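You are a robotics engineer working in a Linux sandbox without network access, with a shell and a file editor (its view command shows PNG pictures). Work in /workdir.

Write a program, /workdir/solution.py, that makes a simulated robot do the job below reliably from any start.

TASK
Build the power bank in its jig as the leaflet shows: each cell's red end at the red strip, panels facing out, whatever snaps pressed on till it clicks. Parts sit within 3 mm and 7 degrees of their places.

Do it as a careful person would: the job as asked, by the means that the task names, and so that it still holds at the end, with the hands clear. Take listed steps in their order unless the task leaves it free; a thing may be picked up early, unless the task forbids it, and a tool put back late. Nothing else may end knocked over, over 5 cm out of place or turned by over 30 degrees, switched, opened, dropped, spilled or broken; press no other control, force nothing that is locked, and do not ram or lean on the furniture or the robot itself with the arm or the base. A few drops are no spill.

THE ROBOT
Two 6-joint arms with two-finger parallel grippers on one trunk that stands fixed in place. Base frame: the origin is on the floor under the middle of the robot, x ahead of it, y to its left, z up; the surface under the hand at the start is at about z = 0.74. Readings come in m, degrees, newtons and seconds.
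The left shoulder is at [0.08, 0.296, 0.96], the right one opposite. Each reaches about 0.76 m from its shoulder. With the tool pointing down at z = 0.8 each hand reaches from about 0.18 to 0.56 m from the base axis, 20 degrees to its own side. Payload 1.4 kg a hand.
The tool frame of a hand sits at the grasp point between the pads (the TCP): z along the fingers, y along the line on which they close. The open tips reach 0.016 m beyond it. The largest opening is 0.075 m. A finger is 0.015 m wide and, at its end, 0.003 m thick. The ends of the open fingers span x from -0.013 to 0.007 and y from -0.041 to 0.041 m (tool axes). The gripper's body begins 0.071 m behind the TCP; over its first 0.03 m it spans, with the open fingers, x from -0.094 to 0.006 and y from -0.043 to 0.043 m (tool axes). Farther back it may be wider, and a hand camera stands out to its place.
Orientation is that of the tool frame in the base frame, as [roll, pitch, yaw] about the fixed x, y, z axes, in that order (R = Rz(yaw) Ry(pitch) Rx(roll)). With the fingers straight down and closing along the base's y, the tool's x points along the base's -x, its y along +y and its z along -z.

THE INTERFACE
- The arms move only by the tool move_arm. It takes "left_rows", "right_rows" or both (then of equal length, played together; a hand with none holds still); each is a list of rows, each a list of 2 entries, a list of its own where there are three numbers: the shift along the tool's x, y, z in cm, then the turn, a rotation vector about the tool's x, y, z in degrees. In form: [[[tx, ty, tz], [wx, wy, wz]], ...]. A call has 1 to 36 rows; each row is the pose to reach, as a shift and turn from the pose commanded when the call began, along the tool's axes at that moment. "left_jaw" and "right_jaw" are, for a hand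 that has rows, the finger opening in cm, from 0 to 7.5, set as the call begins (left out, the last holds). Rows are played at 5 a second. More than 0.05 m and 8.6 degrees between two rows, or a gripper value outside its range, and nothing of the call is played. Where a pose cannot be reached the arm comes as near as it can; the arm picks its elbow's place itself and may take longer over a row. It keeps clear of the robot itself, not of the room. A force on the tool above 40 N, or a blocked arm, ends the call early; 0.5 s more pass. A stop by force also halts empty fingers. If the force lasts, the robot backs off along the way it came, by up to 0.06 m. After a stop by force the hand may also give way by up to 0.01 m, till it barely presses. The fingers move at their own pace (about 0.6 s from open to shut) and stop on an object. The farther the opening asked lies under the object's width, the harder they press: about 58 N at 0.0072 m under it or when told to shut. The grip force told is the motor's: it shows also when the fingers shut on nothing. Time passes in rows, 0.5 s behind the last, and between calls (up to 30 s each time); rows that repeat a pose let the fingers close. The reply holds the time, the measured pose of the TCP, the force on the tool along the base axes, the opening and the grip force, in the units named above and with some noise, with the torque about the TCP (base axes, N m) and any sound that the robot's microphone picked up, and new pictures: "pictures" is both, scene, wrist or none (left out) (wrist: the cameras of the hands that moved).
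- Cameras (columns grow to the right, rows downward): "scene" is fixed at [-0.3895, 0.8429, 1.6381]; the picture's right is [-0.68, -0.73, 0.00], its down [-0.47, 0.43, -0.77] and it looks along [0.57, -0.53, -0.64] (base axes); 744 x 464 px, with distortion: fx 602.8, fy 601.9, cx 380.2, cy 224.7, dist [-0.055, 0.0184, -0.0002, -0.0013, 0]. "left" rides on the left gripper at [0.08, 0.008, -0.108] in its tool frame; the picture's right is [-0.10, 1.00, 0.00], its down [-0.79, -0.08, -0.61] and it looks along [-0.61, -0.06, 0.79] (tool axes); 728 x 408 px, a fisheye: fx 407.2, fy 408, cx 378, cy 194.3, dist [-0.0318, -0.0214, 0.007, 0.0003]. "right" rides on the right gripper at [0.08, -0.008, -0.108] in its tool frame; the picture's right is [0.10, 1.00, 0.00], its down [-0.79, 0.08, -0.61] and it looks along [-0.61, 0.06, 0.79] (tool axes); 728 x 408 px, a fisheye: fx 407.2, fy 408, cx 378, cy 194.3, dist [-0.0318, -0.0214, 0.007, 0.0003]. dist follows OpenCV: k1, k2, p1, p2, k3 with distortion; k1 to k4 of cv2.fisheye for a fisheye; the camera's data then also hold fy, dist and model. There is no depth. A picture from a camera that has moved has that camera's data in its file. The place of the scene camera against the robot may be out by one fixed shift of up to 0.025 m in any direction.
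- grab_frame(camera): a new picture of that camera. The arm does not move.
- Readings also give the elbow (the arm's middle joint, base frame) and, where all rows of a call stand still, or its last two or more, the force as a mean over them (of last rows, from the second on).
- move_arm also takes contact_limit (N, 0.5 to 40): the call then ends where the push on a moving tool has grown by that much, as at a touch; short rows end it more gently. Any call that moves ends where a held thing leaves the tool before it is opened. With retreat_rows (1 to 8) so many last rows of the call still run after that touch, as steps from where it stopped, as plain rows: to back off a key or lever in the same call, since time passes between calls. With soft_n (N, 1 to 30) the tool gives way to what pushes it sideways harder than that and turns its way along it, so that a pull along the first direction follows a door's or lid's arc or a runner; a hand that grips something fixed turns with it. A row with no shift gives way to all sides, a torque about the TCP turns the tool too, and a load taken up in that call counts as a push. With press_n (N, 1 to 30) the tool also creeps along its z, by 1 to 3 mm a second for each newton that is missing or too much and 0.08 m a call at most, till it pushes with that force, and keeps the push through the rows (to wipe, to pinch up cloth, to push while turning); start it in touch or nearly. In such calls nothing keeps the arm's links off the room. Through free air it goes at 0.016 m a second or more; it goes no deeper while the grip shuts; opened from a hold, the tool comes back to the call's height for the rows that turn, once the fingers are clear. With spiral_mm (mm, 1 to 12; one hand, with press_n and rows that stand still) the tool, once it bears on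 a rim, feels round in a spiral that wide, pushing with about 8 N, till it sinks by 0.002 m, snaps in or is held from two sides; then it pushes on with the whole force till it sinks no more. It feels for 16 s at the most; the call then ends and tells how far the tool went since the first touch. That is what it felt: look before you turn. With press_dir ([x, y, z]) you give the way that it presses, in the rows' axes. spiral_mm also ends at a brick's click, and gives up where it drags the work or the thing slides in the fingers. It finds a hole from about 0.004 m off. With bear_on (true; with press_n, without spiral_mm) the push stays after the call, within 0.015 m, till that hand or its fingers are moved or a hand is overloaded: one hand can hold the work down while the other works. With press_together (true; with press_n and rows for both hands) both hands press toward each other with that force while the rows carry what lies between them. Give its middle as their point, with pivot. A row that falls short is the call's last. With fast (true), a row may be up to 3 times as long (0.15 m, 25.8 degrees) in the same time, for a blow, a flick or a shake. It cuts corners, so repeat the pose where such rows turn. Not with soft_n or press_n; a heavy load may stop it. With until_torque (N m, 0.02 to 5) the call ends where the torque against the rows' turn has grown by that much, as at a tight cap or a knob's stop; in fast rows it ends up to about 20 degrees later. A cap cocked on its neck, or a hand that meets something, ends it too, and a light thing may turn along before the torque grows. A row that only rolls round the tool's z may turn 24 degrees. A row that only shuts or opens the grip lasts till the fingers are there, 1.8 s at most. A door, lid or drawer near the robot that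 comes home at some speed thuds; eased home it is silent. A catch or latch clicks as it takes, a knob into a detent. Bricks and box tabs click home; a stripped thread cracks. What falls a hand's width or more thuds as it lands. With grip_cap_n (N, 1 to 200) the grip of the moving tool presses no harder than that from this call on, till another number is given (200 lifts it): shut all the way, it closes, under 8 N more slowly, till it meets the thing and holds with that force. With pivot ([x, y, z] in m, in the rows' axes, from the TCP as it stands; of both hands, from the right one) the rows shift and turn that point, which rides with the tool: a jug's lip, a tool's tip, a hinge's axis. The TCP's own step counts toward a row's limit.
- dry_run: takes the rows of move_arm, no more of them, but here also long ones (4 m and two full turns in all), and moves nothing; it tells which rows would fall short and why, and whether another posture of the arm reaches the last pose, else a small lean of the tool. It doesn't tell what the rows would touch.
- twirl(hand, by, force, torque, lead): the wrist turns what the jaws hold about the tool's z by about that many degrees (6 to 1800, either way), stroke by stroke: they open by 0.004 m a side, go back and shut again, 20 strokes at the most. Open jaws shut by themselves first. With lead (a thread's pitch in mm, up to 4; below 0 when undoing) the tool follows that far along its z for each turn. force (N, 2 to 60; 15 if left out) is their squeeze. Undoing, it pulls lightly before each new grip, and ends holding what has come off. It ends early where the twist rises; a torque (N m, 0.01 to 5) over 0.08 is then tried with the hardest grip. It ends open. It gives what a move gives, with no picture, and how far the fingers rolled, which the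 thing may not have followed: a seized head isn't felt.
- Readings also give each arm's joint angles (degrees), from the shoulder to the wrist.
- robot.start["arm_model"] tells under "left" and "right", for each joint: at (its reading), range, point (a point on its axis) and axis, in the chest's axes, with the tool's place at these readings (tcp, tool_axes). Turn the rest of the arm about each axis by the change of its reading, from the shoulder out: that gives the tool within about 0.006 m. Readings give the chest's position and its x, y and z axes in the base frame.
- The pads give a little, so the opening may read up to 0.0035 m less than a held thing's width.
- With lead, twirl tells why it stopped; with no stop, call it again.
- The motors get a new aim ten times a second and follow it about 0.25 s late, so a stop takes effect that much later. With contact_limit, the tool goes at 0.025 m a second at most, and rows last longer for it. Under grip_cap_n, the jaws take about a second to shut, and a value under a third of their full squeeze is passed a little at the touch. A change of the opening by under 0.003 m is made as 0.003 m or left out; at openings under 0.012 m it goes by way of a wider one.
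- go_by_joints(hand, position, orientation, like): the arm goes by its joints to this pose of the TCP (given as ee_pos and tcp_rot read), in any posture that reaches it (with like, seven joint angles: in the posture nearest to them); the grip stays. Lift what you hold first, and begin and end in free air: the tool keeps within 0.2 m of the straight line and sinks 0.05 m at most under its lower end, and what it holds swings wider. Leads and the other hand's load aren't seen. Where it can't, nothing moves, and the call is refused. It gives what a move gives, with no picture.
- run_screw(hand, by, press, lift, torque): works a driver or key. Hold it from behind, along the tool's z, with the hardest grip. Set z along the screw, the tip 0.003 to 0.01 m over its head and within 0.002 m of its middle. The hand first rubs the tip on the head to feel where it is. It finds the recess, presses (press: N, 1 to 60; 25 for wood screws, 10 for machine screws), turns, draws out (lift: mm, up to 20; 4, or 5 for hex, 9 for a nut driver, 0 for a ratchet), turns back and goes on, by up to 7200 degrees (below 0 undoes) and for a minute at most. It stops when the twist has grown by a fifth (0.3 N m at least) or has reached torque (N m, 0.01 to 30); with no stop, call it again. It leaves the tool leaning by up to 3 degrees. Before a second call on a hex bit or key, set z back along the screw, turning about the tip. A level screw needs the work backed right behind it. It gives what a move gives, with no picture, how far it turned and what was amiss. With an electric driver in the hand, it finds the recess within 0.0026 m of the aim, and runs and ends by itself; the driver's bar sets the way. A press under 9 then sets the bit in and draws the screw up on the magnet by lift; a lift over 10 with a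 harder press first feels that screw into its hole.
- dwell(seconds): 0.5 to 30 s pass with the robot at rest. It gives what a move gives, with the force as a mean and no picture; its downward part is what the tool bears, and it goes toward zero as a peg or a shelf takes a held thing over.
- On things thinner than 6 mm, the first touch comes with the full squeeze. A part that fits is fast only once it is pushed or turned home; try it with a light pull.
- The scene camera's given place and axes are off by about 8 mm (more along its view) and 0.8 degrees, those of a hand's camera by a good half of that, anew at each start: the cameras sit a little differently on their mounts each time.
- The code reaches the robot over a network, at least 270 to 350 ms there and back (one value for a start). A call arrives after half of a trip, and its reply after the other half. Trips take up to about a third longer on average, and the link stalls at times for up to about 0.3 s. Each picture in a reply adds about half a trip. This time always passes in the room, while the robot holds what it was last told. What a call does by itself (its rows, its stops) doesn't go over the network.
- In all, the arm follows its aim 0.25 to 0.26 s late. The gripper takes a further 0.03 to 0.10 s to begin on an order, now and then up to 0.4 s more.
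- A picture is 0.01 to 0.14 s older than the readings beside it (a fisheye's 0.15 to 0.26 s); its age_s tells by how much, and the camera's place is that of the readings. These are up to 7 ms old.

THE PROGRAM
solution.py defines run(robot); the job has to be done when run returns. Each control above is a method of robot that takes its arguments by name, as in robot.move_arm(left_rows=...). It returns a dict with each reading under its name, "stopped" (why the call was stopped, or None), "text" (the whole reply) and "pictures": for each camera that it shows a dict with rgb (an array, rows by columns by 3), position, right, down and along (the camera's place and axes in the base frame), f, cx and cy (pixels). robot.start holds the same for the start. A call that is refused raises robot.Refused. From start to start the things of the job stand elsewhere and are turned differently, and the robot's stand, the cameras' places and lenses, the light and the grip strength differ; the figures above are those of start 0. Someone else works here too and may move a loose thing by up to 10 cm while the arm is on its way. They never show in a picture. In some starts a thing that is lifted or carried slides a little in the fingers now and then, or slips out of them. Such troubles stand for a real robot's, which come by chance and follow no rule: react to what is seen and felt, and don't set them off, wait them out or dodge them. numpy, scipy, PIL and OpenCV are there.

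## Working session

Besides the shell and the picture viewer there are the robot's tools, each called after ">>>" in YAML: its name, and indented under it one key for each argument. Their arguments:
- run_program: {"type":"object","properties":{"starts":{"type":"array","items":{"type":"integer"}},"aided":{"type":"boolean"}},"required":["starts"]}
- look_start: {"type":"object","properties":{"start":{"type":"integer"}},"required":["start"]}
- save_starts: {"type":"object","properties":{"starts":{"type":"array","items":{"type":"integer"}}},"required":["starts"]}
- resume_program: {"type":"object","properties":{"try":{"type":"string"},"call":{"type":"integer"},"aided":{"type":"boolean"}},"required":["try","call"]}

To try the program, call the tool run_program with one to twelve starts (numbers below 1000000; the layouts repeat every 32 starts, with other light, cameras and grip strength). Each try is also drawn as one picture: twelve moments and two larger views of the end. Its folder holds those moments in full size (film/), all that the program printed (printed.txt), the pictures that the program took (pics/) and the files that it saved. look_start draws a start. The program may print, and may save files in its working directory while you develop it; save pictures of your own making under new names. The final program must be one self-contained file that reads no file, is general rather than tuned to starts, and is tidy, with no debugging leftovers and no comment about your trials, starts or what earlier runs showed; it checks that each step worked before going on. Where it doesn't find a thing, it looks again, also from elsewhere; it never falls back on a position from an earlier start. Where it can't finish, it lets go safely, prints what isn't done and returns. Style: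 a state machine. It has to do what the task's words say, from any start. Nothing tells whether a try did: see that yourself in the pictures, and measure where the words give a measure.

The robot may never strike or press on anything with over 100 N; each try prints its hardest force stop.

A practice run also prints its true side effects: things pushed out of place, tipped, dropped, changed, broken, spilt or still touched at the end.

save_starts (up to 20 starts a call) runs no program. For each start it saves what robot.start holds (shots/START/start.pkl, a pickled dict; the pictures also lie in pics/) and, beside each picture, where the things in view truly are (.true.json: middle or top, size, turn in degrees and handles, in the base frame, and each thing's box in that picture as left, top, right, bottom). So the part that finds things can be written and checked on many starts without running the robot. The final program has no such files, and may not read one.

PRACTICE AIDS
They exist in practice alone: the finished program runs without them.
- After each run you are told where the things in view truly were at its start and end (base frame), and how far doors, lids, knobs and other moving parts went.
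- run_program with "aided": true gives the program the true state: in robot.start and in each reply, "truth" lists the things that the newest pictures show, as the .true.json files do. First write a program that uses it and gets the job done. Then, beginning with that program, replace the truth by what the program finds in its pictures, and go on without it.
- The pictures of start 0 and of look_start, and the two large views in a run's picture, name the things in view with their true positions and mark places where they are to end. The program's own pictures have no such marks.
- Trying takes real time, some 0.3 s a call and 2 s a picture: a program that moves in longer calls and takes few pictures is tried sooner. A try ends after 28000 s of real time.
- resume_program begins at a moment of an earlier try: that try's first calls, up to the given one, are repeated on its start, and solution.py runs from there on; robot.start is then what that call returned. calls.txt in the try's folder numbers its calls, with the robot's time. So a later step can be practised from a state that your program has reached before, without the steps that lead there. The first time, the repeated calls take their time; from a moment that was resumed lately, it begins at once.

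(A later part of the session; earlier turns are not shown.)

```bash
cd /workdir && cat src/a_geom.py src/f_arm.py src/d_models.py; cat trace.py tail.py build.py ed.py tt.sh
```

```text
from dataclasses import dataclass
from itertools import product

import cv2
import numpy as np
from scipy.linalg import block_diag
from scipy.spatial import ConvexHull
from scipy.spatial.transform import Rotation

MM = 0.001
DEG = np.pi / 180
TABLE_Z = 0.74
X, Y, Z = np.eye(3)


# ---------------------------------------------------------------- rigid motions

def rot(vector):
    return cv2.Rodrigues(np.asarray(vector, float))[0]


def rotvec(R):
    return Rotation.from_matrix(R).as_rotvec()


def pose(R=None, p=(0, 0, 0)):
    T = np.eye(4)
    if R is not None:
        T[:3, :3] = R
    T[:3, 3] = p
    return T


def shift(x=0.0, y=0.0, z=0.0):
    return pose(None, (x, y, z))


def turn(axis, angle):
    return pose(rot(np.asarray(axis) * angle))


def inv(T):
    return pose(T[:3, :3].T, -T[:3, :3].T @ T[:3, 3])


def apply(T, points):
    return np.asarray(points) @ T[:3, :3].T + T[:3, 3]


def to_twist(T):
    return np.r_[T[:3, 3], rotvec(T[:3, :3])]


def from_twist(v):
    return pose(rot(v[3:]), v[:3])


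def skew(v):
    return np.array([[0, -v[2], v[1]], [v[2], 0, -v[0]], [-v[1], v[0], 0.0]])


def adjoint(T):
    """Carries a small motion given in the frame T over into the frame that T is given in."""
    A = np.zeros((6, 6))
    A[:3, :3] = A[3:, 3:] = T[:3, :3]
    A[:3, 3:] = skew(T[:3, 3]) @ T[:3, :3]
    return A


def spread(mm, degrees):
    """Covariance of a pose from the deviations of its shifts and of its turns."""
    return np.diag(np.r_[np.ones(3) * mm * MM, np.ones(3) * degrees * DEG] ** 2)


def carried(cov, T):
    A = adjoint(T)
    return A @ cov @ A.T


def unit(v):
    return v / np.maximum(np.linalg.norm(v, axis=-1, keepdims=True), 1e-12)


def norm(v):
    return float(np.linalg.norm(v))


def angle_between(a, b):
    return float(np.arccos(np.clip(unit(a) @ unit(b), -1, 1)))


def heading(T):
    return float(np.arctan2(T[1, 0], T[0, 0]))


def wrap(angle):
    return (angle + np.pi) % (2 * np.pi) - np.pi


# An arm's errors: six joint offsets, three links' sag per newton metre, and its base's tilt and shift.
USUAL_ERRORS = np.r_[np.array([0, 0, -1.1, -0.2, 0, 0, 0.06, 0.3, 0.5, 0, -1]) * DEG, np.zeros(3)]
ERROR_SPREAD = np.r_[np.array([0.6, 0.6, 1, 1.8, 1.8, 2.5, 0.03, 0.08, 0.15, 0.3, 0.5]) * DEG, np.full(3, 3 * MM)]
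ERRORS = len(USUAL_ERRORS)


def flex(q, errors):
    """By how much the links truly lie off the motors' angles."""
    return errors[:6] + np.r_[0, errors[6:9], 0, 0] * gravity_torques(q)


def stand(errors):
    return pose(rot(np.r_[errors[9:11], 0]), errors[11:])


def error_prior():
    """Mean and covariance of an arm's errors: they turn the hand by degrees, but largely cancel at the fingertips."""
    q = solve_joints(pose(DOWN, (0.36, 0, -0.16)))

    def tip(errors):
        return (stand(errors) @ chain(q + flex(q, errors))[0])[:3, 3]

    mixing = np.eye(ERRORS)
    mixing[11:, :11] = np.transpose([tip(USUAL_ERRORS) - tip(USUAL_ERRORS + 1e-5 * step) for step in mixing[:11]]) / 1e-5
    return USUAL_ERRORS + np.r_[np.zeros(11), chain(q)[0][:3, 3] - tip(USUAL_ERRORS)], (mixing * ERROR_SPREAD ** 2) @ mixing.T


class Arm:
    """One arm: its readings, the joint angles last commanded, and what has been learnt of its errors."""

    def __init__(self, hand, start):
        self.hand, self.side = hand, SIDE[hand]
        self.base = shift(*np.array(start["chest position"]).round(3) + [0.06, 0.3 * self.side, 0])
        self.errors = error_prior()[0]
        self.mount, self.wood = nominal_mount(hand), None
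        self.holding, self.grasp, self.adrift = None, None, False
        self.read(start)
        self.aim, self.bias, self.jaw = self.q, np.zeros(3), self.opening

    def read(self, reply):
        R = Rotation.from_euler("xyz", reply[self.hand + "_tcp_rot"], degrees=True).as_matrix()
        self.q = solve_joints(inv(self.base) @ pose(R, reply[self.hand + "_ee_pos"]))
        self.opening = reply[self.hand + "_width"]

    def pose_at(self, q, errors=None):
        errors = self.errors if errors is None else errors
        return self.base @ stand(errors) @ chain(q + flex(q, errors))[0]

    def joints_for(self, T):
        q = solve_joints(inv(self.base @ stand(self.errors)) @ T)
        return q - flex(q - flex(q, self.errors), self.errors)

    def leeway(self, T):
        """The joints' leeway at one pose or an array of them."""
        sag = np.r_[0, self.errors[6:9] * [11, 4.6, 0], 0, 0]
        return leeway(solve_joints(inv(self.base @ stand(self.errors)) @ T) - self.errors[:6] - sag)

    @property
    def pose(self):
        return self.pose_at(self.q)

    @property
    def held(self):
        """The pose of the part in the hand."""
        return self.pose @ inv(self.grasp)

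    @property
    def empty(self):
        """Whether the fingers have shut on nothing."""
        return self.opening < 1.2 * MM

    def torques(self, q, force, point):
        """The joints' torques with which a point of the hand pushes with that force."""
        _, places, axes = chain(q)
        return np.cross(axes, point - self.base[:3, 3] - places) @ force


class View(Picture):
    """A picture with the arm's state at the time."""

    def __init__(self, arm, data):
        super().__init__(data)
        self.arm, self.q, self.opening, self.hues = arm, arm.q, arm.opening, None

    def mask_fingers(self):
        hide_fingers(self, inv(self.arm.mount), self.arm.hand, self.opening)
        return self

    @property
    def camera(self):
        return self.arm.pose_at(self.q) @ self.arm.mount

    @property
    def up(self):
        return self.camera[2, :3]

    def arm_doubt(self, T, mm=1.0, degrees=0.25):
        """What the arm's unknown errors add to the covariance of a pose T in the camera."""
        return carried(spread(mm, degrees), inv(self.arm.mount @ T))


class Sighting:
    """A fixed thing's pose in one picture."""

    def __init__(self, view, fixture, fit):
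        self.arm, self.q, self.fixture, self.T = view.arm, view.q, fixture, fit.T
        self.weight = np.linalg.inv(8 * fit.cov + view.arm_doubt(fit.T, 0.7, 0.2) + along_ray(fit.T, 12 * norm(fit.T[:3, 3]) ** 2))
        self.state = self.miss = self.jacobian = None


class Survey:
    """Both arms' errors and the places of the fixed things, adjusted to all sightings so far."""

    def __init__(self, arms):
        self.arms, self.fixtures, self.sightings = list(arms), [], []
        errors, cov = error_prior()
        self.state = self.guess = np.r_[errors, errors]
        self.cov = block_diag(cov, cov)
        self.belief = np.linalg.inv(self.cov)

    def add(self, fixture):
        self.fixtures.append(fixture)
        place = np.r_[fixture.pose[:2, 3], heading(fixture.pose)]
        self.state, self.guess = np.r_[self.state, place], np.r_[self.guess, place]
        self.belief = block_diag(self.belief, np.diag(np.array([0.1, 0.1, 20 * DEG]) ** -2))
        self.adjust()

    def entries(self, thing):
        if thing in self.arms:
            return ERRORS * self.arms.index(thing) + np.arange(ERRORS)
        return 2 * ERRORS + 3 * self.fixtures.index(thing) + np.arange(3)

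    def place(self, fixture, state):
        x, y, yaw = state[self.entries(fixture)]
        return pose(rot(Z * yaw), (x, y, TABLE_Z))

    def expect(self, arm, q, fixture):
        """The fixture's pose in the camera, and how that changes with the state."""
        def seen(state):
            return inv(arm.pose_at(q, state[self.entries(arm)]) @ arm.mount) @ self.place(fixture, state)

        T, jacobian = seen(self.state), np.zeros((6, len(self.state)))
        for i in np.r_[self.entries(arm), self.entries(fixture)]:
            jacobian[:, i] = to_twist(inv(T) @ seen(self.state + 1e-5 * np.eye(len(self.state))[i])) / 1e-5
        return T, jacobian

    def prior(self, view, fixture):
        T, jacobian = self.expect(view.arm, view.q, fixture)
        return T, 2 * jacobian @ self.cov @ jacobian.T + view.arm_doubt(T, 1.5, 0.4)

    def surprise(self, view, fixture, fit):
        T, cov = self.prior(view, fixture)
        miss = to_twist(inv(T) @ fit.T)
        return miss @ np.linalg.solve(cov + 6 * fit.cov, miss)

    def learn(self, view, fixture, fit):
        self.sightings = [s for s in self.sightings if s.q is not view.q or s.fixture is not fixture]
        self.sightings.append(Sighting(view, fixture, fit))
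        self.adjust()

    def adjust(self):
        for round_ in range(6):
            hessian, pull = self.belief, self.belief @ (self.guess - self.state)
            for s in self.sightings:
                if s.state is None or len(s.state) < len(self.state) or np.abs(s.state - self.state).max() > 0.01:
                    T, s.jacobian = self.expect(s.arm, s.q, s.fixture)
                    s.state, s.miss = self.state, to_twist(inv(T) @ s.T)
                miss = s.miss - s.jacobian @ (self.state - s.state)
                trust = 1 / (1 + miss @ s.weight @ miss / 15) if round_ else 1
                hessian = hessian + trust * s.jacobian.T @ s.weight @ s.jacobian
                pull = pull + trust * s.jacobian.T @ s.weight @ miss
            self.cov = np.linalg.inv(hessian)
            self.state = self.state + self.cov @ pull
        for arm in self.arms:
            arm.errors = self.state[self.entries(arm)]
        for fixture in self.fixtures:
            fixture.pose = self.place(fixture, self.state)


# ---------------------------------------------------------------- what the things look like (mm)
# All frames are turned like the housing's: x toward its port end, y toward its red side, z up.

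GREY, FLOOR, METAL = (150, 152, 152), (122, 124, 124), (135, 126, 120)
WOOD, DARK_WOOD, PEG = (190, 140, 80), (125, 85, 48), (100, 65, 35)
RED, BLACK, WHITE, ORANGE = (185, 32, 26), (46, 44, 42), (208, 198, 185), (220, 100, 15)
GREEN, DARK_GREEN, YELLOW, BLUE, BRASS = (55, 160, 85), (25, 115, 55), (205, 175, 20), (40, 80, 140), (205, 160, 95)
SCREEN, GLOW, DIGIT, LAMP_RIM = (35, 35, 42), (35, 37, 48), (70, 110, 180), (140, 135, 130)
MIRRORED, MIRRORED_WOOD, HOLE = (25, 80, 40), (130, 105, 85), (35, 25, 20)
BOTH = (-1, 1)
BAY, PITCH, LID_SEAT = -18.0, 22.17, 41.4
BAYS = [BAY + (i - 2.5) * PITCH for i in range(6)]


def jig_shape():
    boxes = [(-119, 119, -53.9, 53.9, 0, 6, DARK_WOOD)]
    for s in BOTH:
        for e in BOTH:
            boxes += [(109.7 * e, 119.8 * e, 22.1 * s, 52.1 * s, 6, 13.2, DARK_WOOD),
                      (75.2 * e, 109.7 * e, 41.7 * s, 52.1 * s, 6, 13.2, DARK_WOOD)]
    tabs = [(119 * e, 145 * e, -11, 11, 0, 2, METAL) for e in BOTH]
    return Shape(boxes + tabs, [(2, (134 * e, 0, 4), 4.5, 2, METAL) for e in BOTH])


def housing_shape():
    """Its origin lies on the table under its middle."""
    boxes, pins = [(-108, 108, -40, 40, 6, 9, FLOOR)], []
    boxes += [(BAY + i * PITCH - 1.3, BAY + i * PITCH + 1.3, -32.5, 32.5, 9, 17.6, GREY) for i in range(-3, 4)]
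    for s in BOTH:
        boxes += [(BAY - 3 * PITCH, BAY + 3 * PITCH, 22 * s, 31 * s, 9, 9.05, RED if s > 0 else BLACK),
                  (-108, 108, 37.05 * s, 40.05 * s, 6, 19.9, GREY), (63.5, 95.5, 15 * s, 24 * s, 9, 12.95, GREY)]
        pins.append((2, (71, 19.3 * s, 15.1), 1.6, 2.15, GREY))
        for e in BOTH:
            post, stop = BAY + 74 * e, BAY + 72 * e
            pins.append((2, (post, 16 * s, 29.6), 1.8, 1.9, GREY))
            boxes += [(post - 4, post + 4, 10 * s, 22 * s, 9, 27.7, GREY),
                      (stop - 1.35, stop + 1.35, 30.2 * s, 37.05 * s, 9, 17.5, GREY),
                      (106 * e, 108 * e, 26 * s, 37.05 * s, 9, 19.7, GREY),
                      (98.1 * e, 100.8 * e, 26 * s, 37.05 * s, 9, 19.7, GREY),
                      (100.8 * e, 106 * e, 30.6 * s, 37.05 * s, 9, 19.7, GREY)]
    return Shape(boxes, pins)


def cell_tray_shape():
    """Its origin lies on the table under the red strip's holder."""
    boxes = [(-139.3, 139.3, -161, 28.1, 0, 8, WOOD)]
    for s in BOTH:
        for e in BOTH:
            boxes += [(48.2 * e, 62 * e, y + 2.4 * s, y + 10.3 * s, 8, 14.1, DARK_WOOD) for y in (0, -46)]
            for x in np.arange(-120, 121, 48) + 8.2 * s:
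                boxes.append((x - 1.8, x + 1.8, 16.3 * e - 120, 27.7 * e - 120, 8, 11.2, PEG))
    return Shape(boxes)


def part_tray_shape():
    """Its origin lies on the table under the circuit board's holder."""
    boxes = [(-134.6, 144.4, -41, 148.3, 0, 8, WOOD)]
    for s in BOTH:
        boxes += [(5 + 45.2 * s, 5 + 54.9 * s, 61.7, 136.4, 8, 15.7, DARK_WOOD), (-10, 10, 7 * s, 15 * s, 8, 15.7, DARK_WOOD)]
        boxes += [(x + 2.7 * s, x + 10.5 * s, 16.1 * e, 27.9 * e, 8, 14.1, DARK_WOOD) for x in (-115, -65) for e in BOTH]
    return Shape(boxes)


def strip_shape(colour):
    pads = [(x - BAY - 4.5, x - BAY + 4.5, -1.85, 1.85, -5.2, 6.4, BRASS) for x in BAYS]
    return Shape([(-70, 70, -1.62, 1.62, -8.6, 8.6, colour)] + pads)


def cell_shape():
    return Shape(cylinders=[(1, (0, -4.95, 0), 8.9, 27.55, GREEN), (1, (0, 27.55, 0), 8.9, 4.95, RED),
                            (1, (0, -32.5, 0), 7, 0.05, (170, 130, 90)), (1, (0, 32.5, 0), 4.2, 0.05, (150, 110, 75))])


def board_shape():
    """The sides of the ports mirror the board."""
    boxes = [(-17, 17, -24, 24, -5, -3.6, DARK_GREEN), (-14.85, -3.2, -13, 13, -3.6, -0.9, BLACK)]
    for s in BOTH:
        boxes += [(2.8, 16.95, 2.25 * s, 16.7 * s, -3.6, 4.65, MIRRORED), (2.8, 17, 2.25 * s, 16.7 * s, 4.65, 4.7, METAL),
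                  (16.95, 17, 2.25 * s, 16.7 * s, -3.6, 4.65, MIRRORED_WOOD), (17, 17.05, 3.4 * s, 15.6 * s, -2, 3.2, HOLE)]
    return Shape(boxes, [(2, (-8.85, 19.5 * s, -3.6), 2.46, 0.05, (150, 110, 75)) for s in BOTH], step=1.5)


def display_shape():
    eights = [(2, (1.95 * e, 3.67 * s, z), radius, 0.02, colour) for s in BOTH for e in BOTH
              for z, radius, colour in ((7.0, 2.88, DIGIT), (7.04, 1.08, GLOW))]
    return Shape([(-7, 7, -13.5, 13.5, -6.9, 6.9, WHITE), (-5.67, 5.67, -12.14, 12.14, 6.9, 6.93, SCREEN),
                  (-5, 5, -7, 7, 6.93, 6.96, GLOW)], eights, step=1)


def lamp_panel_shape():
    lamps = [(0, (-out, y, 0), radius, 0.05, colour) for y in (-15.2, 0, 15.2)
             for out, radius, colour in ((1.8, 6.4, LAMP_RIM), (1.85, 3.1, YELLOW))]
    return Shape([(-1.8, 1.8, -30, 30, -12.1, 12.1, WHITE)], lamps, step=1.5)


def port_panel_shape():
    ports = [(1.8, 1.85, 3.4 * s, 15.6 * s, -6.3, -0.5, BLACK) for s in BOTH]
    return Shape([(-1.8, 1.8, -30, 30, -12.1, 12.1, ORANGE)] + ports, step=1.5)


def bar_shape():
    return Shape([(-80, 80, -6, 6, -2.5, 2.5, YELLOW)], [(2, (74.1 * s, 0, 2.5), 2.47, 0.05, (85, 70, 25)) for s in BOTH])


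def lid_shape(z=0.0, beneath=()):
    boxes = [(-108, 108, -39.8, 39.8, -6.5, -3.5, BLUE), (-47.5, 47.5, -6.6, 6.6, 12.7, 21.4, BLACK),
             (62, 80, -16, 16, -3.5, -3.45, BLACK)]
    for s in BOTH:
        boxes += [(37.3 * s, 47.7 * s, -5.5, 5.5, -3.5, 12.7, BLUE), (-108, 108, 26 * s, 39.8 * s, -21.5, -6.5, BLUE)]
    return Shape([(*box[:4], box[4] + z, box[5] + z, box[6]) for box in boxes] + list(beneath),
                 [(2, (-78.2, 0, z - 0.8), 2.45, 2.7, WHITE)])


def closed_shape():
    """The housing with its panels and its lid on."""
    return lid_shape(LID_SEAT, [(-108, 108, -40, 40, 6, 9, GREY), (-108, 108, 26, 40, 9, 19.9, GREY),
                                (-108, 108, -40, -26, 9, 19.9, GREY), (-105.2, 0, -30, 30, 9, 33.2, WHITE),
                                (0, 105.2, -30, 30, 9, 33.2, ORANGE)])


def button_shape():
    return Shape(cylinders=[(2, (0, 0, 0), 7.35, 5.25, RED)], step=1)
def _report(job,name,nxt,dt):
    c=job.carry; nx=nxt and nxt.__name__
    if name=='overview': _say('overview',_v(job.scene.housing.place*1e3),'trays',len(job.scene.trays),'missing',[k.name for k in job.kinds.values() if job.scene.missing(k)],f'{dt:.0f}s')
    elif name in('choose','inspect') and nx in('inspect','take'):
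        G=job.part.kind.grasps.poses[c.index]
        _say(name.upper() if name=='choose' else name,job.part.kind.name,c.arm.hand,f'cost {c.cost:.1f}','final' if c.final else 'DETOUR','roll',round(np.arcsin(c.pick[2,1])/DEG),'pitch',round(np.arcsin(-c.pick[2,0])/DEG),'at',_v(G[:3,3]*1e3,0),'open',_v(c.opening*1e3),_true(job.part) if name=='inspect' else f"t={_Dev.last['t']:.0f}",f'{dt:.0f}s')
    elif name=='tick_off': _say('DONE',len(job.todo),'left')
    elif (name,nx) not in (('take','bring'),('take','put_down'),('put_down','choose'),('bring','insert'),('insert','release'),('release','tap'),('release','check'),('release','tick_off'),('tap','tick_off'),('check','tick_off'),('choose','finish'),('finish','report'),('report',None)):
        _say('** %s -> %s'%(name,nx),'setbacks',job.setbacks,_true(job.part) if job.part else '')
_wrap(Rig,'settle',lambda s,r,arm,T,*a,**k:_say('  settle',_v(r*1e3),'bias',_v(arm.bias*1e3)))
_wrap(Rig,'grip',lambda s,r,arm,jaw:_say('  grip',_v(jaw*1e3),'->',_v(arm.opening*1e3),'F',_Dev.last[arm.hand+'_gripper_force']))
_wrap(Rig,'press',lambda s,r,arm,point:_say('  press',r,_v(_Dev.job.landing()*_U[[0,1,2,3]]) if arm.holding else ''))
_wrap(Hunch,'landed',lambda s,r,l:_say('  hop',_v(s.last[:2]*1e3),'->',_v(l*_U[:4]),f'p={r:.2f} mean',_v(s.weights@s.offsets*_U[:4]),'F',_Dev.last[_Dev.job.arm.hand+'_contact_force']))
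_ex=Scene.examine
def _examine(s,view,part,mm=1.0):
    T=part.pose; r=_ex(s,view,part,mm); j=_Dev.job; by=_sys._getframe(1).f_code.co_name
    if by in('reexamine','check'): _say('  '+by,_v(r,2),'d',_v(to_twist(inv(T)@part.pose)*_U),_true(part) if by=='check' else '')
    return r
Scene.examine=_examine
_fs=fit_shape
def fit_shape(picture,shape,prior,cov,*a,**k):
    f=_fs(picture,shape,prior,cov,*a,**k); j=_Dev.job
    if j and j.carry and _sys._getframe(1).f_code.co_name in('gauge','sight'):
        _say('    fit','housing' if shape is j.scene.housing.shape else 'part' if j.part and shape is j.part.shape else 'tray',f'{f.score:.2f} n{f.count} d',_v(to_twist(inv(prior)@f.T)*_U))
    return f
_wrap(Job,'measure',lambda j,r,view:_say('  measure',r,_v(j.landing()*_U[:4]),_true(j.part)))
_g=Job.gauge
def _gauge(j,view):
    g=view.arm.grasp; _g(j,view); _say('   gauge d',_v(to_twist(g@inv(view.arm.grasp))*_U),_true(j.part) if _sys._getframe(1).f_code.co_name=='take' else '')
Job.gauge=_gauge
_hb=Hunch.best
def _best(s):
    s.last=_hb(s); return s.last
Hunch.best=_best
_hi=Halted.__init__
def _halted(s,*a): _hi(s,*a); _say('** HALTED',str(a[0])[:150])
Halted.__init__=_halted
for _n in 'overview choose search inspect take put_down put_aside bring insert release tap check tick_off recover give_up finish report'.split(): _state(_n)
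def _setup(job):
    if _STOP: job.todo=job.todo[:_STOP]


# ================= development shim
import pickle as _pk, time as _time, os as _os, io as _io, sys as _sys
np.set_printoptions(precision=3, suppress=True, linewidth=170)
_U=np.r_[[1e3]*3,[1/DEG]*3]
_KNOWN=('ee_pos','tcp_rot','contact_force','ft_torque','width','gripper_force','joint angles','elbow','mean force','chest','joints allow','stops so far')
_TN={'lid':'power bank lid','bar':'yellow cell bar','cell':'green cell','red strip':'red contact strip','black strip':'black contact strip','port panel':'orange port panel','circuit board':'green circuit board','lamp panel':'white lamp panel','display':'charge display','button':'red lamp button'}
class _Dev:
    n=0; log=None; lines=[]; truth=[]; job=None; last=None
def _say(*a):
    _Dev.lines.append(f'[{_Dev.n}] '+' '.join(map(str,a)))
    with open('trace.txt','a') as f: f.write(_Dev.lines[-1]+'\n')
def _v(x,d=1): return ' '.join(f'{v:.{d}f}' for v in np.ravel(x))
class _Robot:
    def __init__(s,robot): s._r=robot; s.start=robot.start; s.Refused=robot.Refused; _Dev.log=[]
    def __getattr__(s,name):
        def f(**k):
            r=getattr(s._r,name)(**k); _Dev.n+=1; _Dev.last=r; r['wall']=_time.time()
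            _Dev.log.append((name,k,{**r,'pictures':{c:{a:b for a,b in p.items() if a!='rgb'} for c,p in (r.get('pictures') or {}).items()}}))
            if r.get('truth'): _Dev.truth=r['truth']
            x=[l for l in r['text'].split('\n') if not l.startswith('t:') and not any(w in l.split(':')[0] for w in _KNOWN) and 'picture' not in l and l.strip()]
            if x: _say('   !!',' / '.join(x)[:300])
            return r
        return f
class _P(_pk.Pickler):
    def persistent_id(s,o):
        if isinstance(o,_Robot): return ('robot',)
        if isinstance(o,Kind): return ('kind',o.name)
        if isinstance(o,type) and globals().get(o.__name__) is o and o.__module__==Job.__module__: return ('cls',o.__name__)
        if isinstance(o,View) and not any(o is g[0] for g in getattr(_Dev.job,'glances',[])): return ('none',)
    def reducer_override(s,o):
        if type(o).__module__==Job.__module__ and not isinstance(o,type) and not callable(o): return (_os.path.basename.__call__ and __import__('copyreg').__newobj__ and __import__('copyreg')._reconstructor,(type(o),object,None),o.__dict__)
        return NotImplemented
class _UP(_pk.Unpickler):
    def persistent_load(s,p):
        return s.robot if p[0]=='robot' else s.kinds[p[1]] if p[0]=='kind' else globals()[p[1]] if p[0]=='cls' else None
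def _dump(job,state):
    _os.makedirs('st',exist_ok=True)
    with open(f'st/{_Dev.n:04d}_{state}.pkl','wb') as f: _P(f).dump(job)
def _load(path,robot=None):
    u=_UP(open(path,'rb')); u.robot=robot; u.kinds=kinds_in_order(); return u.load()
def _true(part):
    c=[t for t in _Dev.truth if t['name']==_TN[part.kind.name]]
    if not c: return ''
    t=min(c,key=lambda t:norm(part.place-t['centre']))
    return f"true {_v(np.array(t['centre'])*1e3,0)} y{t['yaw']:.0f} t{t['tilt']} (est {_v(part.place*1e3)})"
def _wrap(cls,name,after):
    old=getattr(cls,name,None)
    if old is None: return
    def new(self,*a,**k):
        r=old(self,*a,**k); after(self,r,*a,**k); return r
    new.__name__=name; setattr(cls,name,new)
def _state(name):
    old=getattr(Job,name)
    def new(self):
        _dump(self,name); t=_time.process_time(); r=old(self); _report(self,name,r,_time.process_time()-t); return r
    new.__name__=name; setattr(Job,name,new)
#TRACE
def run(robot):
    rb=_Robot(robot)
    try:
        if _RESUME:
            job=_load(_RESUME,rb); _Dev.n=int(_os.path.basename(_RESUME)[:4]); state=getattr(job,_os.path.basename(_RESUME)[5:-4])
        else:
            job=Job(rb); state=job.overview
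        _Dev.job=job; _setup(job); job.run(state)
    finally:
        _pk.dump(_Dev.log,open('log.pkl','wb'))
import sys,glob
a=dict(x.split('=') for x in sys.argv[1:])
s=''.join(open(f).read() for f in sorted(glob.glob('/workdir/src/*.py')))
if 'final' not in a:
    r=a.get('resume'); r=r and glob.glob(f'/workdir/runs/{r}*.pkl')[0]
    s+=open('/workdir/tail.py').read().replace('#TRACE',f"_RESUME={r!r}; _STOP={a.get('stop',0)}\n"+open('/workdir/trace.py').read()+(open(a['extra']).read() if 'extra' in a else ''))
    if r: print(r)
open('/workdir/solution.py','w').write(s); compile(s,'solution.py','exec')
def sub(f,a,b,n=1):
    f='/workdir/src/'+f.replace('.py','')+'.py' if '/' not in f else f
    s=open(f).read(); assert s.count(a)>=1,(f,a); open(f,'w').write(s.replace(a,b) if n==0 else s.replace(a,b,n))
def cut(f,a,b,new):
    f='/workdir/src/'+f.replace('.py','')+'.py' if '/' not in f else f
    s=open(f).read(); i=s.index(a); j=s.index(b,i) if b else len(s); open(f,'w').write(s[:i]+new+s[j:])
#!/bin/bash
grep -v "fit \|settle\|reexam\|CHOOSE\|grip \|gauge\|measure True\|heard: snap" runs/$1/trace.txt | cut -c1-135 | sed 's/ mean.*//; s/(est.*//' | awk '/ hop /{printf "%s %s %s|", $6,$7,$8; next} /measure False/{printf "m?"; next} /press True/{printf "SNAP "; next} /DONE/{print "ok" $1; next} /inspect.*final/{printf "%s %s %s%s c%s r%s p%s: ",$1,$3,$4,$5,$(NF-19),$(NF-16),$(NF-14); next} {print}' | cut -c1-250
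```

```bash
cd /workdir && ls runs | tail -8 && for r in runs/020*; do echo $r $(grep -o "heard: [a-z, ]*" $r/trace.txt | sort | uniq -c | tr '\n' ';'); done; grep -n "joined\|recipe" -A6 src/b_vision.py | head -50; cat ex/late.py; cat tplan.py
```

```text
018_start3
019_start17
020_start14
020_start16
020_start17
020_start19
020_start3
020_start4
runs/020_start14 5 heard: snap;
runs/020_start16 2 heard: pop; 11 heard: snap;
runs/020_start17 9 heard: snap; 1 heard: snap ;
runs/020_start19
runs/020_start3 11 heard: snap;
runs/020_start4 2 heard: pop; 11 heard: snap;
54:        self.recipe = list(boxes), list(cylinders)
55-        limits = np.array([b[:6] for b in boxes], float).reshape(-1, 3, 2) * MM
56-        self.low, self.high = limits.min(2), limits.max(2)
57-        self.colours = np.array([b[6] for b in boxes], float).reshape(-1, 3)
58-        self.cylinders = [(a, np.array(c) * MM, r * MM, h * MM, np.array(col, float)) for a, c, r, h, col in cylinders]
59-        self.step = step * MM
60-        points, tangents = [], []
--
81:    def joined(self, other, place):
82-        """This shape together with another one at that place."""
83:        offset, (boxes, cylinders) = place / MM, other.recipe
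84:        return Shape(self.recipe[0] + [(*box[:6] + np.repeat(offset, 2), box[6]) for box in boxes],
85:                     self.recipe[1] + [(a, centre + offset, *rest) for a, centre, *rest in cylinders])
86-
87-    def stations(self, start, end):
88-        if end - start < 1.8 * MM:
89-            return np.zeros(0)
90-        count = max(1, int(round((end - start) / self.step)))
91-        return start + (np.arange(count) + 0.5) * (end - start) / count
def _setup(job):
    if len(job.todo)>9: job.todo=job.todo[8:]
    if not hasattr(job,'glances'): job.glances=[]
_pr=Rig.press
def _press(s,arm,point):
    r=_pr(s,arm,point); j=_Dev.job
    if arm.holding:
        s.look(arm); _say('  after press',_true(j.part))
        if not r and j.rounds>=3: _say('  ACCEPT without click'); return True
    return r
Rig.press=_press
_rl=Job.release
def release(j):
    _rl(j); return j.check if j.kind.guides.snap!='held' else j.peek
Job.release=release
def peek(j):
    j.travel(j.arm, hover(j.tool_at(), 50 * MM), WIDE, True); _say('  peek',_true(j.part)); return j.tick_off
Job.peek=peek
from off import *
from off import _TN
from tr import truth
ST=pickle.load(open('shots/0/start.pkl','rb'))
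K=kinds_in_order()
KN={0:(.42,.09),1:(.47,.09),2:(.47,.04),6:(.52,.04),9:(.52,.04),13:(.47,-.01),16:(.42,-.01),17:(.47,-.01),20:(.52,.09),24:(.42,.09),25:(.42,-.01),30:(.42,.09)}
def hguess(s):
    if s in KN: return KN[s]
    T=truth(s); g=lambda n:[t['centre'] for t in T if t['name']==n][0]
    r,b,l=g('red contact strip'),g('green circuit board'),g('power bank lid')
    x=min(np.median([r[0]-.11,b[0]+.005,l[0]-.115]),l[0]-.095); y=np.median([r[1]-.31,b[1]+.31,l[1]])
    return min((.42,.47,.52),key=lambda v:abs(v-x)),min((-.01,.04,.09),key=lambda v:abs(v-y))
def tpose(t,k):
    T=pose(rot(Z*t['yaw']*DEG),t['centre'])
    if k in('display','button') and t['tilt']>60: T=T@turn(Y,np.pi/2)
    return T
def scene(s):
    arms=[Arm(h,ST) for h in SIDE]; S=Scene(arms); S.housing=Body(housing_shape(),pose(rot(-Z*np.pi/2),(*hguess(s),.74))); S.refresh()
    for t in truth(s):
        for k in K:
            if _TN[k]==t['name']: S.parts.append(Body(K[k].shape,tpose(t,k),K[k])); S.parts[-1].t=t
    for k,sh in (('red strip',cell_tray_shape()),('circuit board',part_tray_shape())):
        g=S.loose(K[k])
        if g:
            T=g[0].pose.copy(); T[2,3]=.74
            if k=='red strip':
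                b=S.loose(K['black strip'])
                if b and apply(inv(T),b[0].place)[1]>0: T=T@HALF_TURN
            S.trays.append(Body(sh,T))
    return S
if __name__=='__main__':
  for s in map(int,sys.argv[1:]):
    S=scene(s); o=[]; t0=time.time()
    for k,kind in K.items():
        l=[]
        for seat in kind.seats:
            pls=[Planner(S,p,seat) for p in S.loose(kind)]
            if not pls: l.append('?'); continue
            cs=[pl.direct(pl.part.pose,pl.arms) for pl in pls]
            if cheapest(cs).cost>DETOUR+1: cs=[pl.plan(pl.part.pose,pl.arms) for pl in pls]
            c=cheapest(cs); p=pls[cs.index(c)].part
            if np.isfinite(c.cost):
                roll=abs(np.arcsin(c.pick[2,1]))/DEG
                l.append(f'{c.arm.hand[0]}{c.cost:.0f}'+('' if c.final else 'D')+(f'r{roll:.0f}' if roll>1 else ''))
            else: l.append(f'XXX({p.place[0]:.2f},{p.place[1]:.2f})')
            S.build_in(p,seat)
        o.append(k[:3]+' '+','.join(l))
    print(s,hguess(s),' '.join(o),f'{time.time()-t0:.0f}s',flush=True)
```

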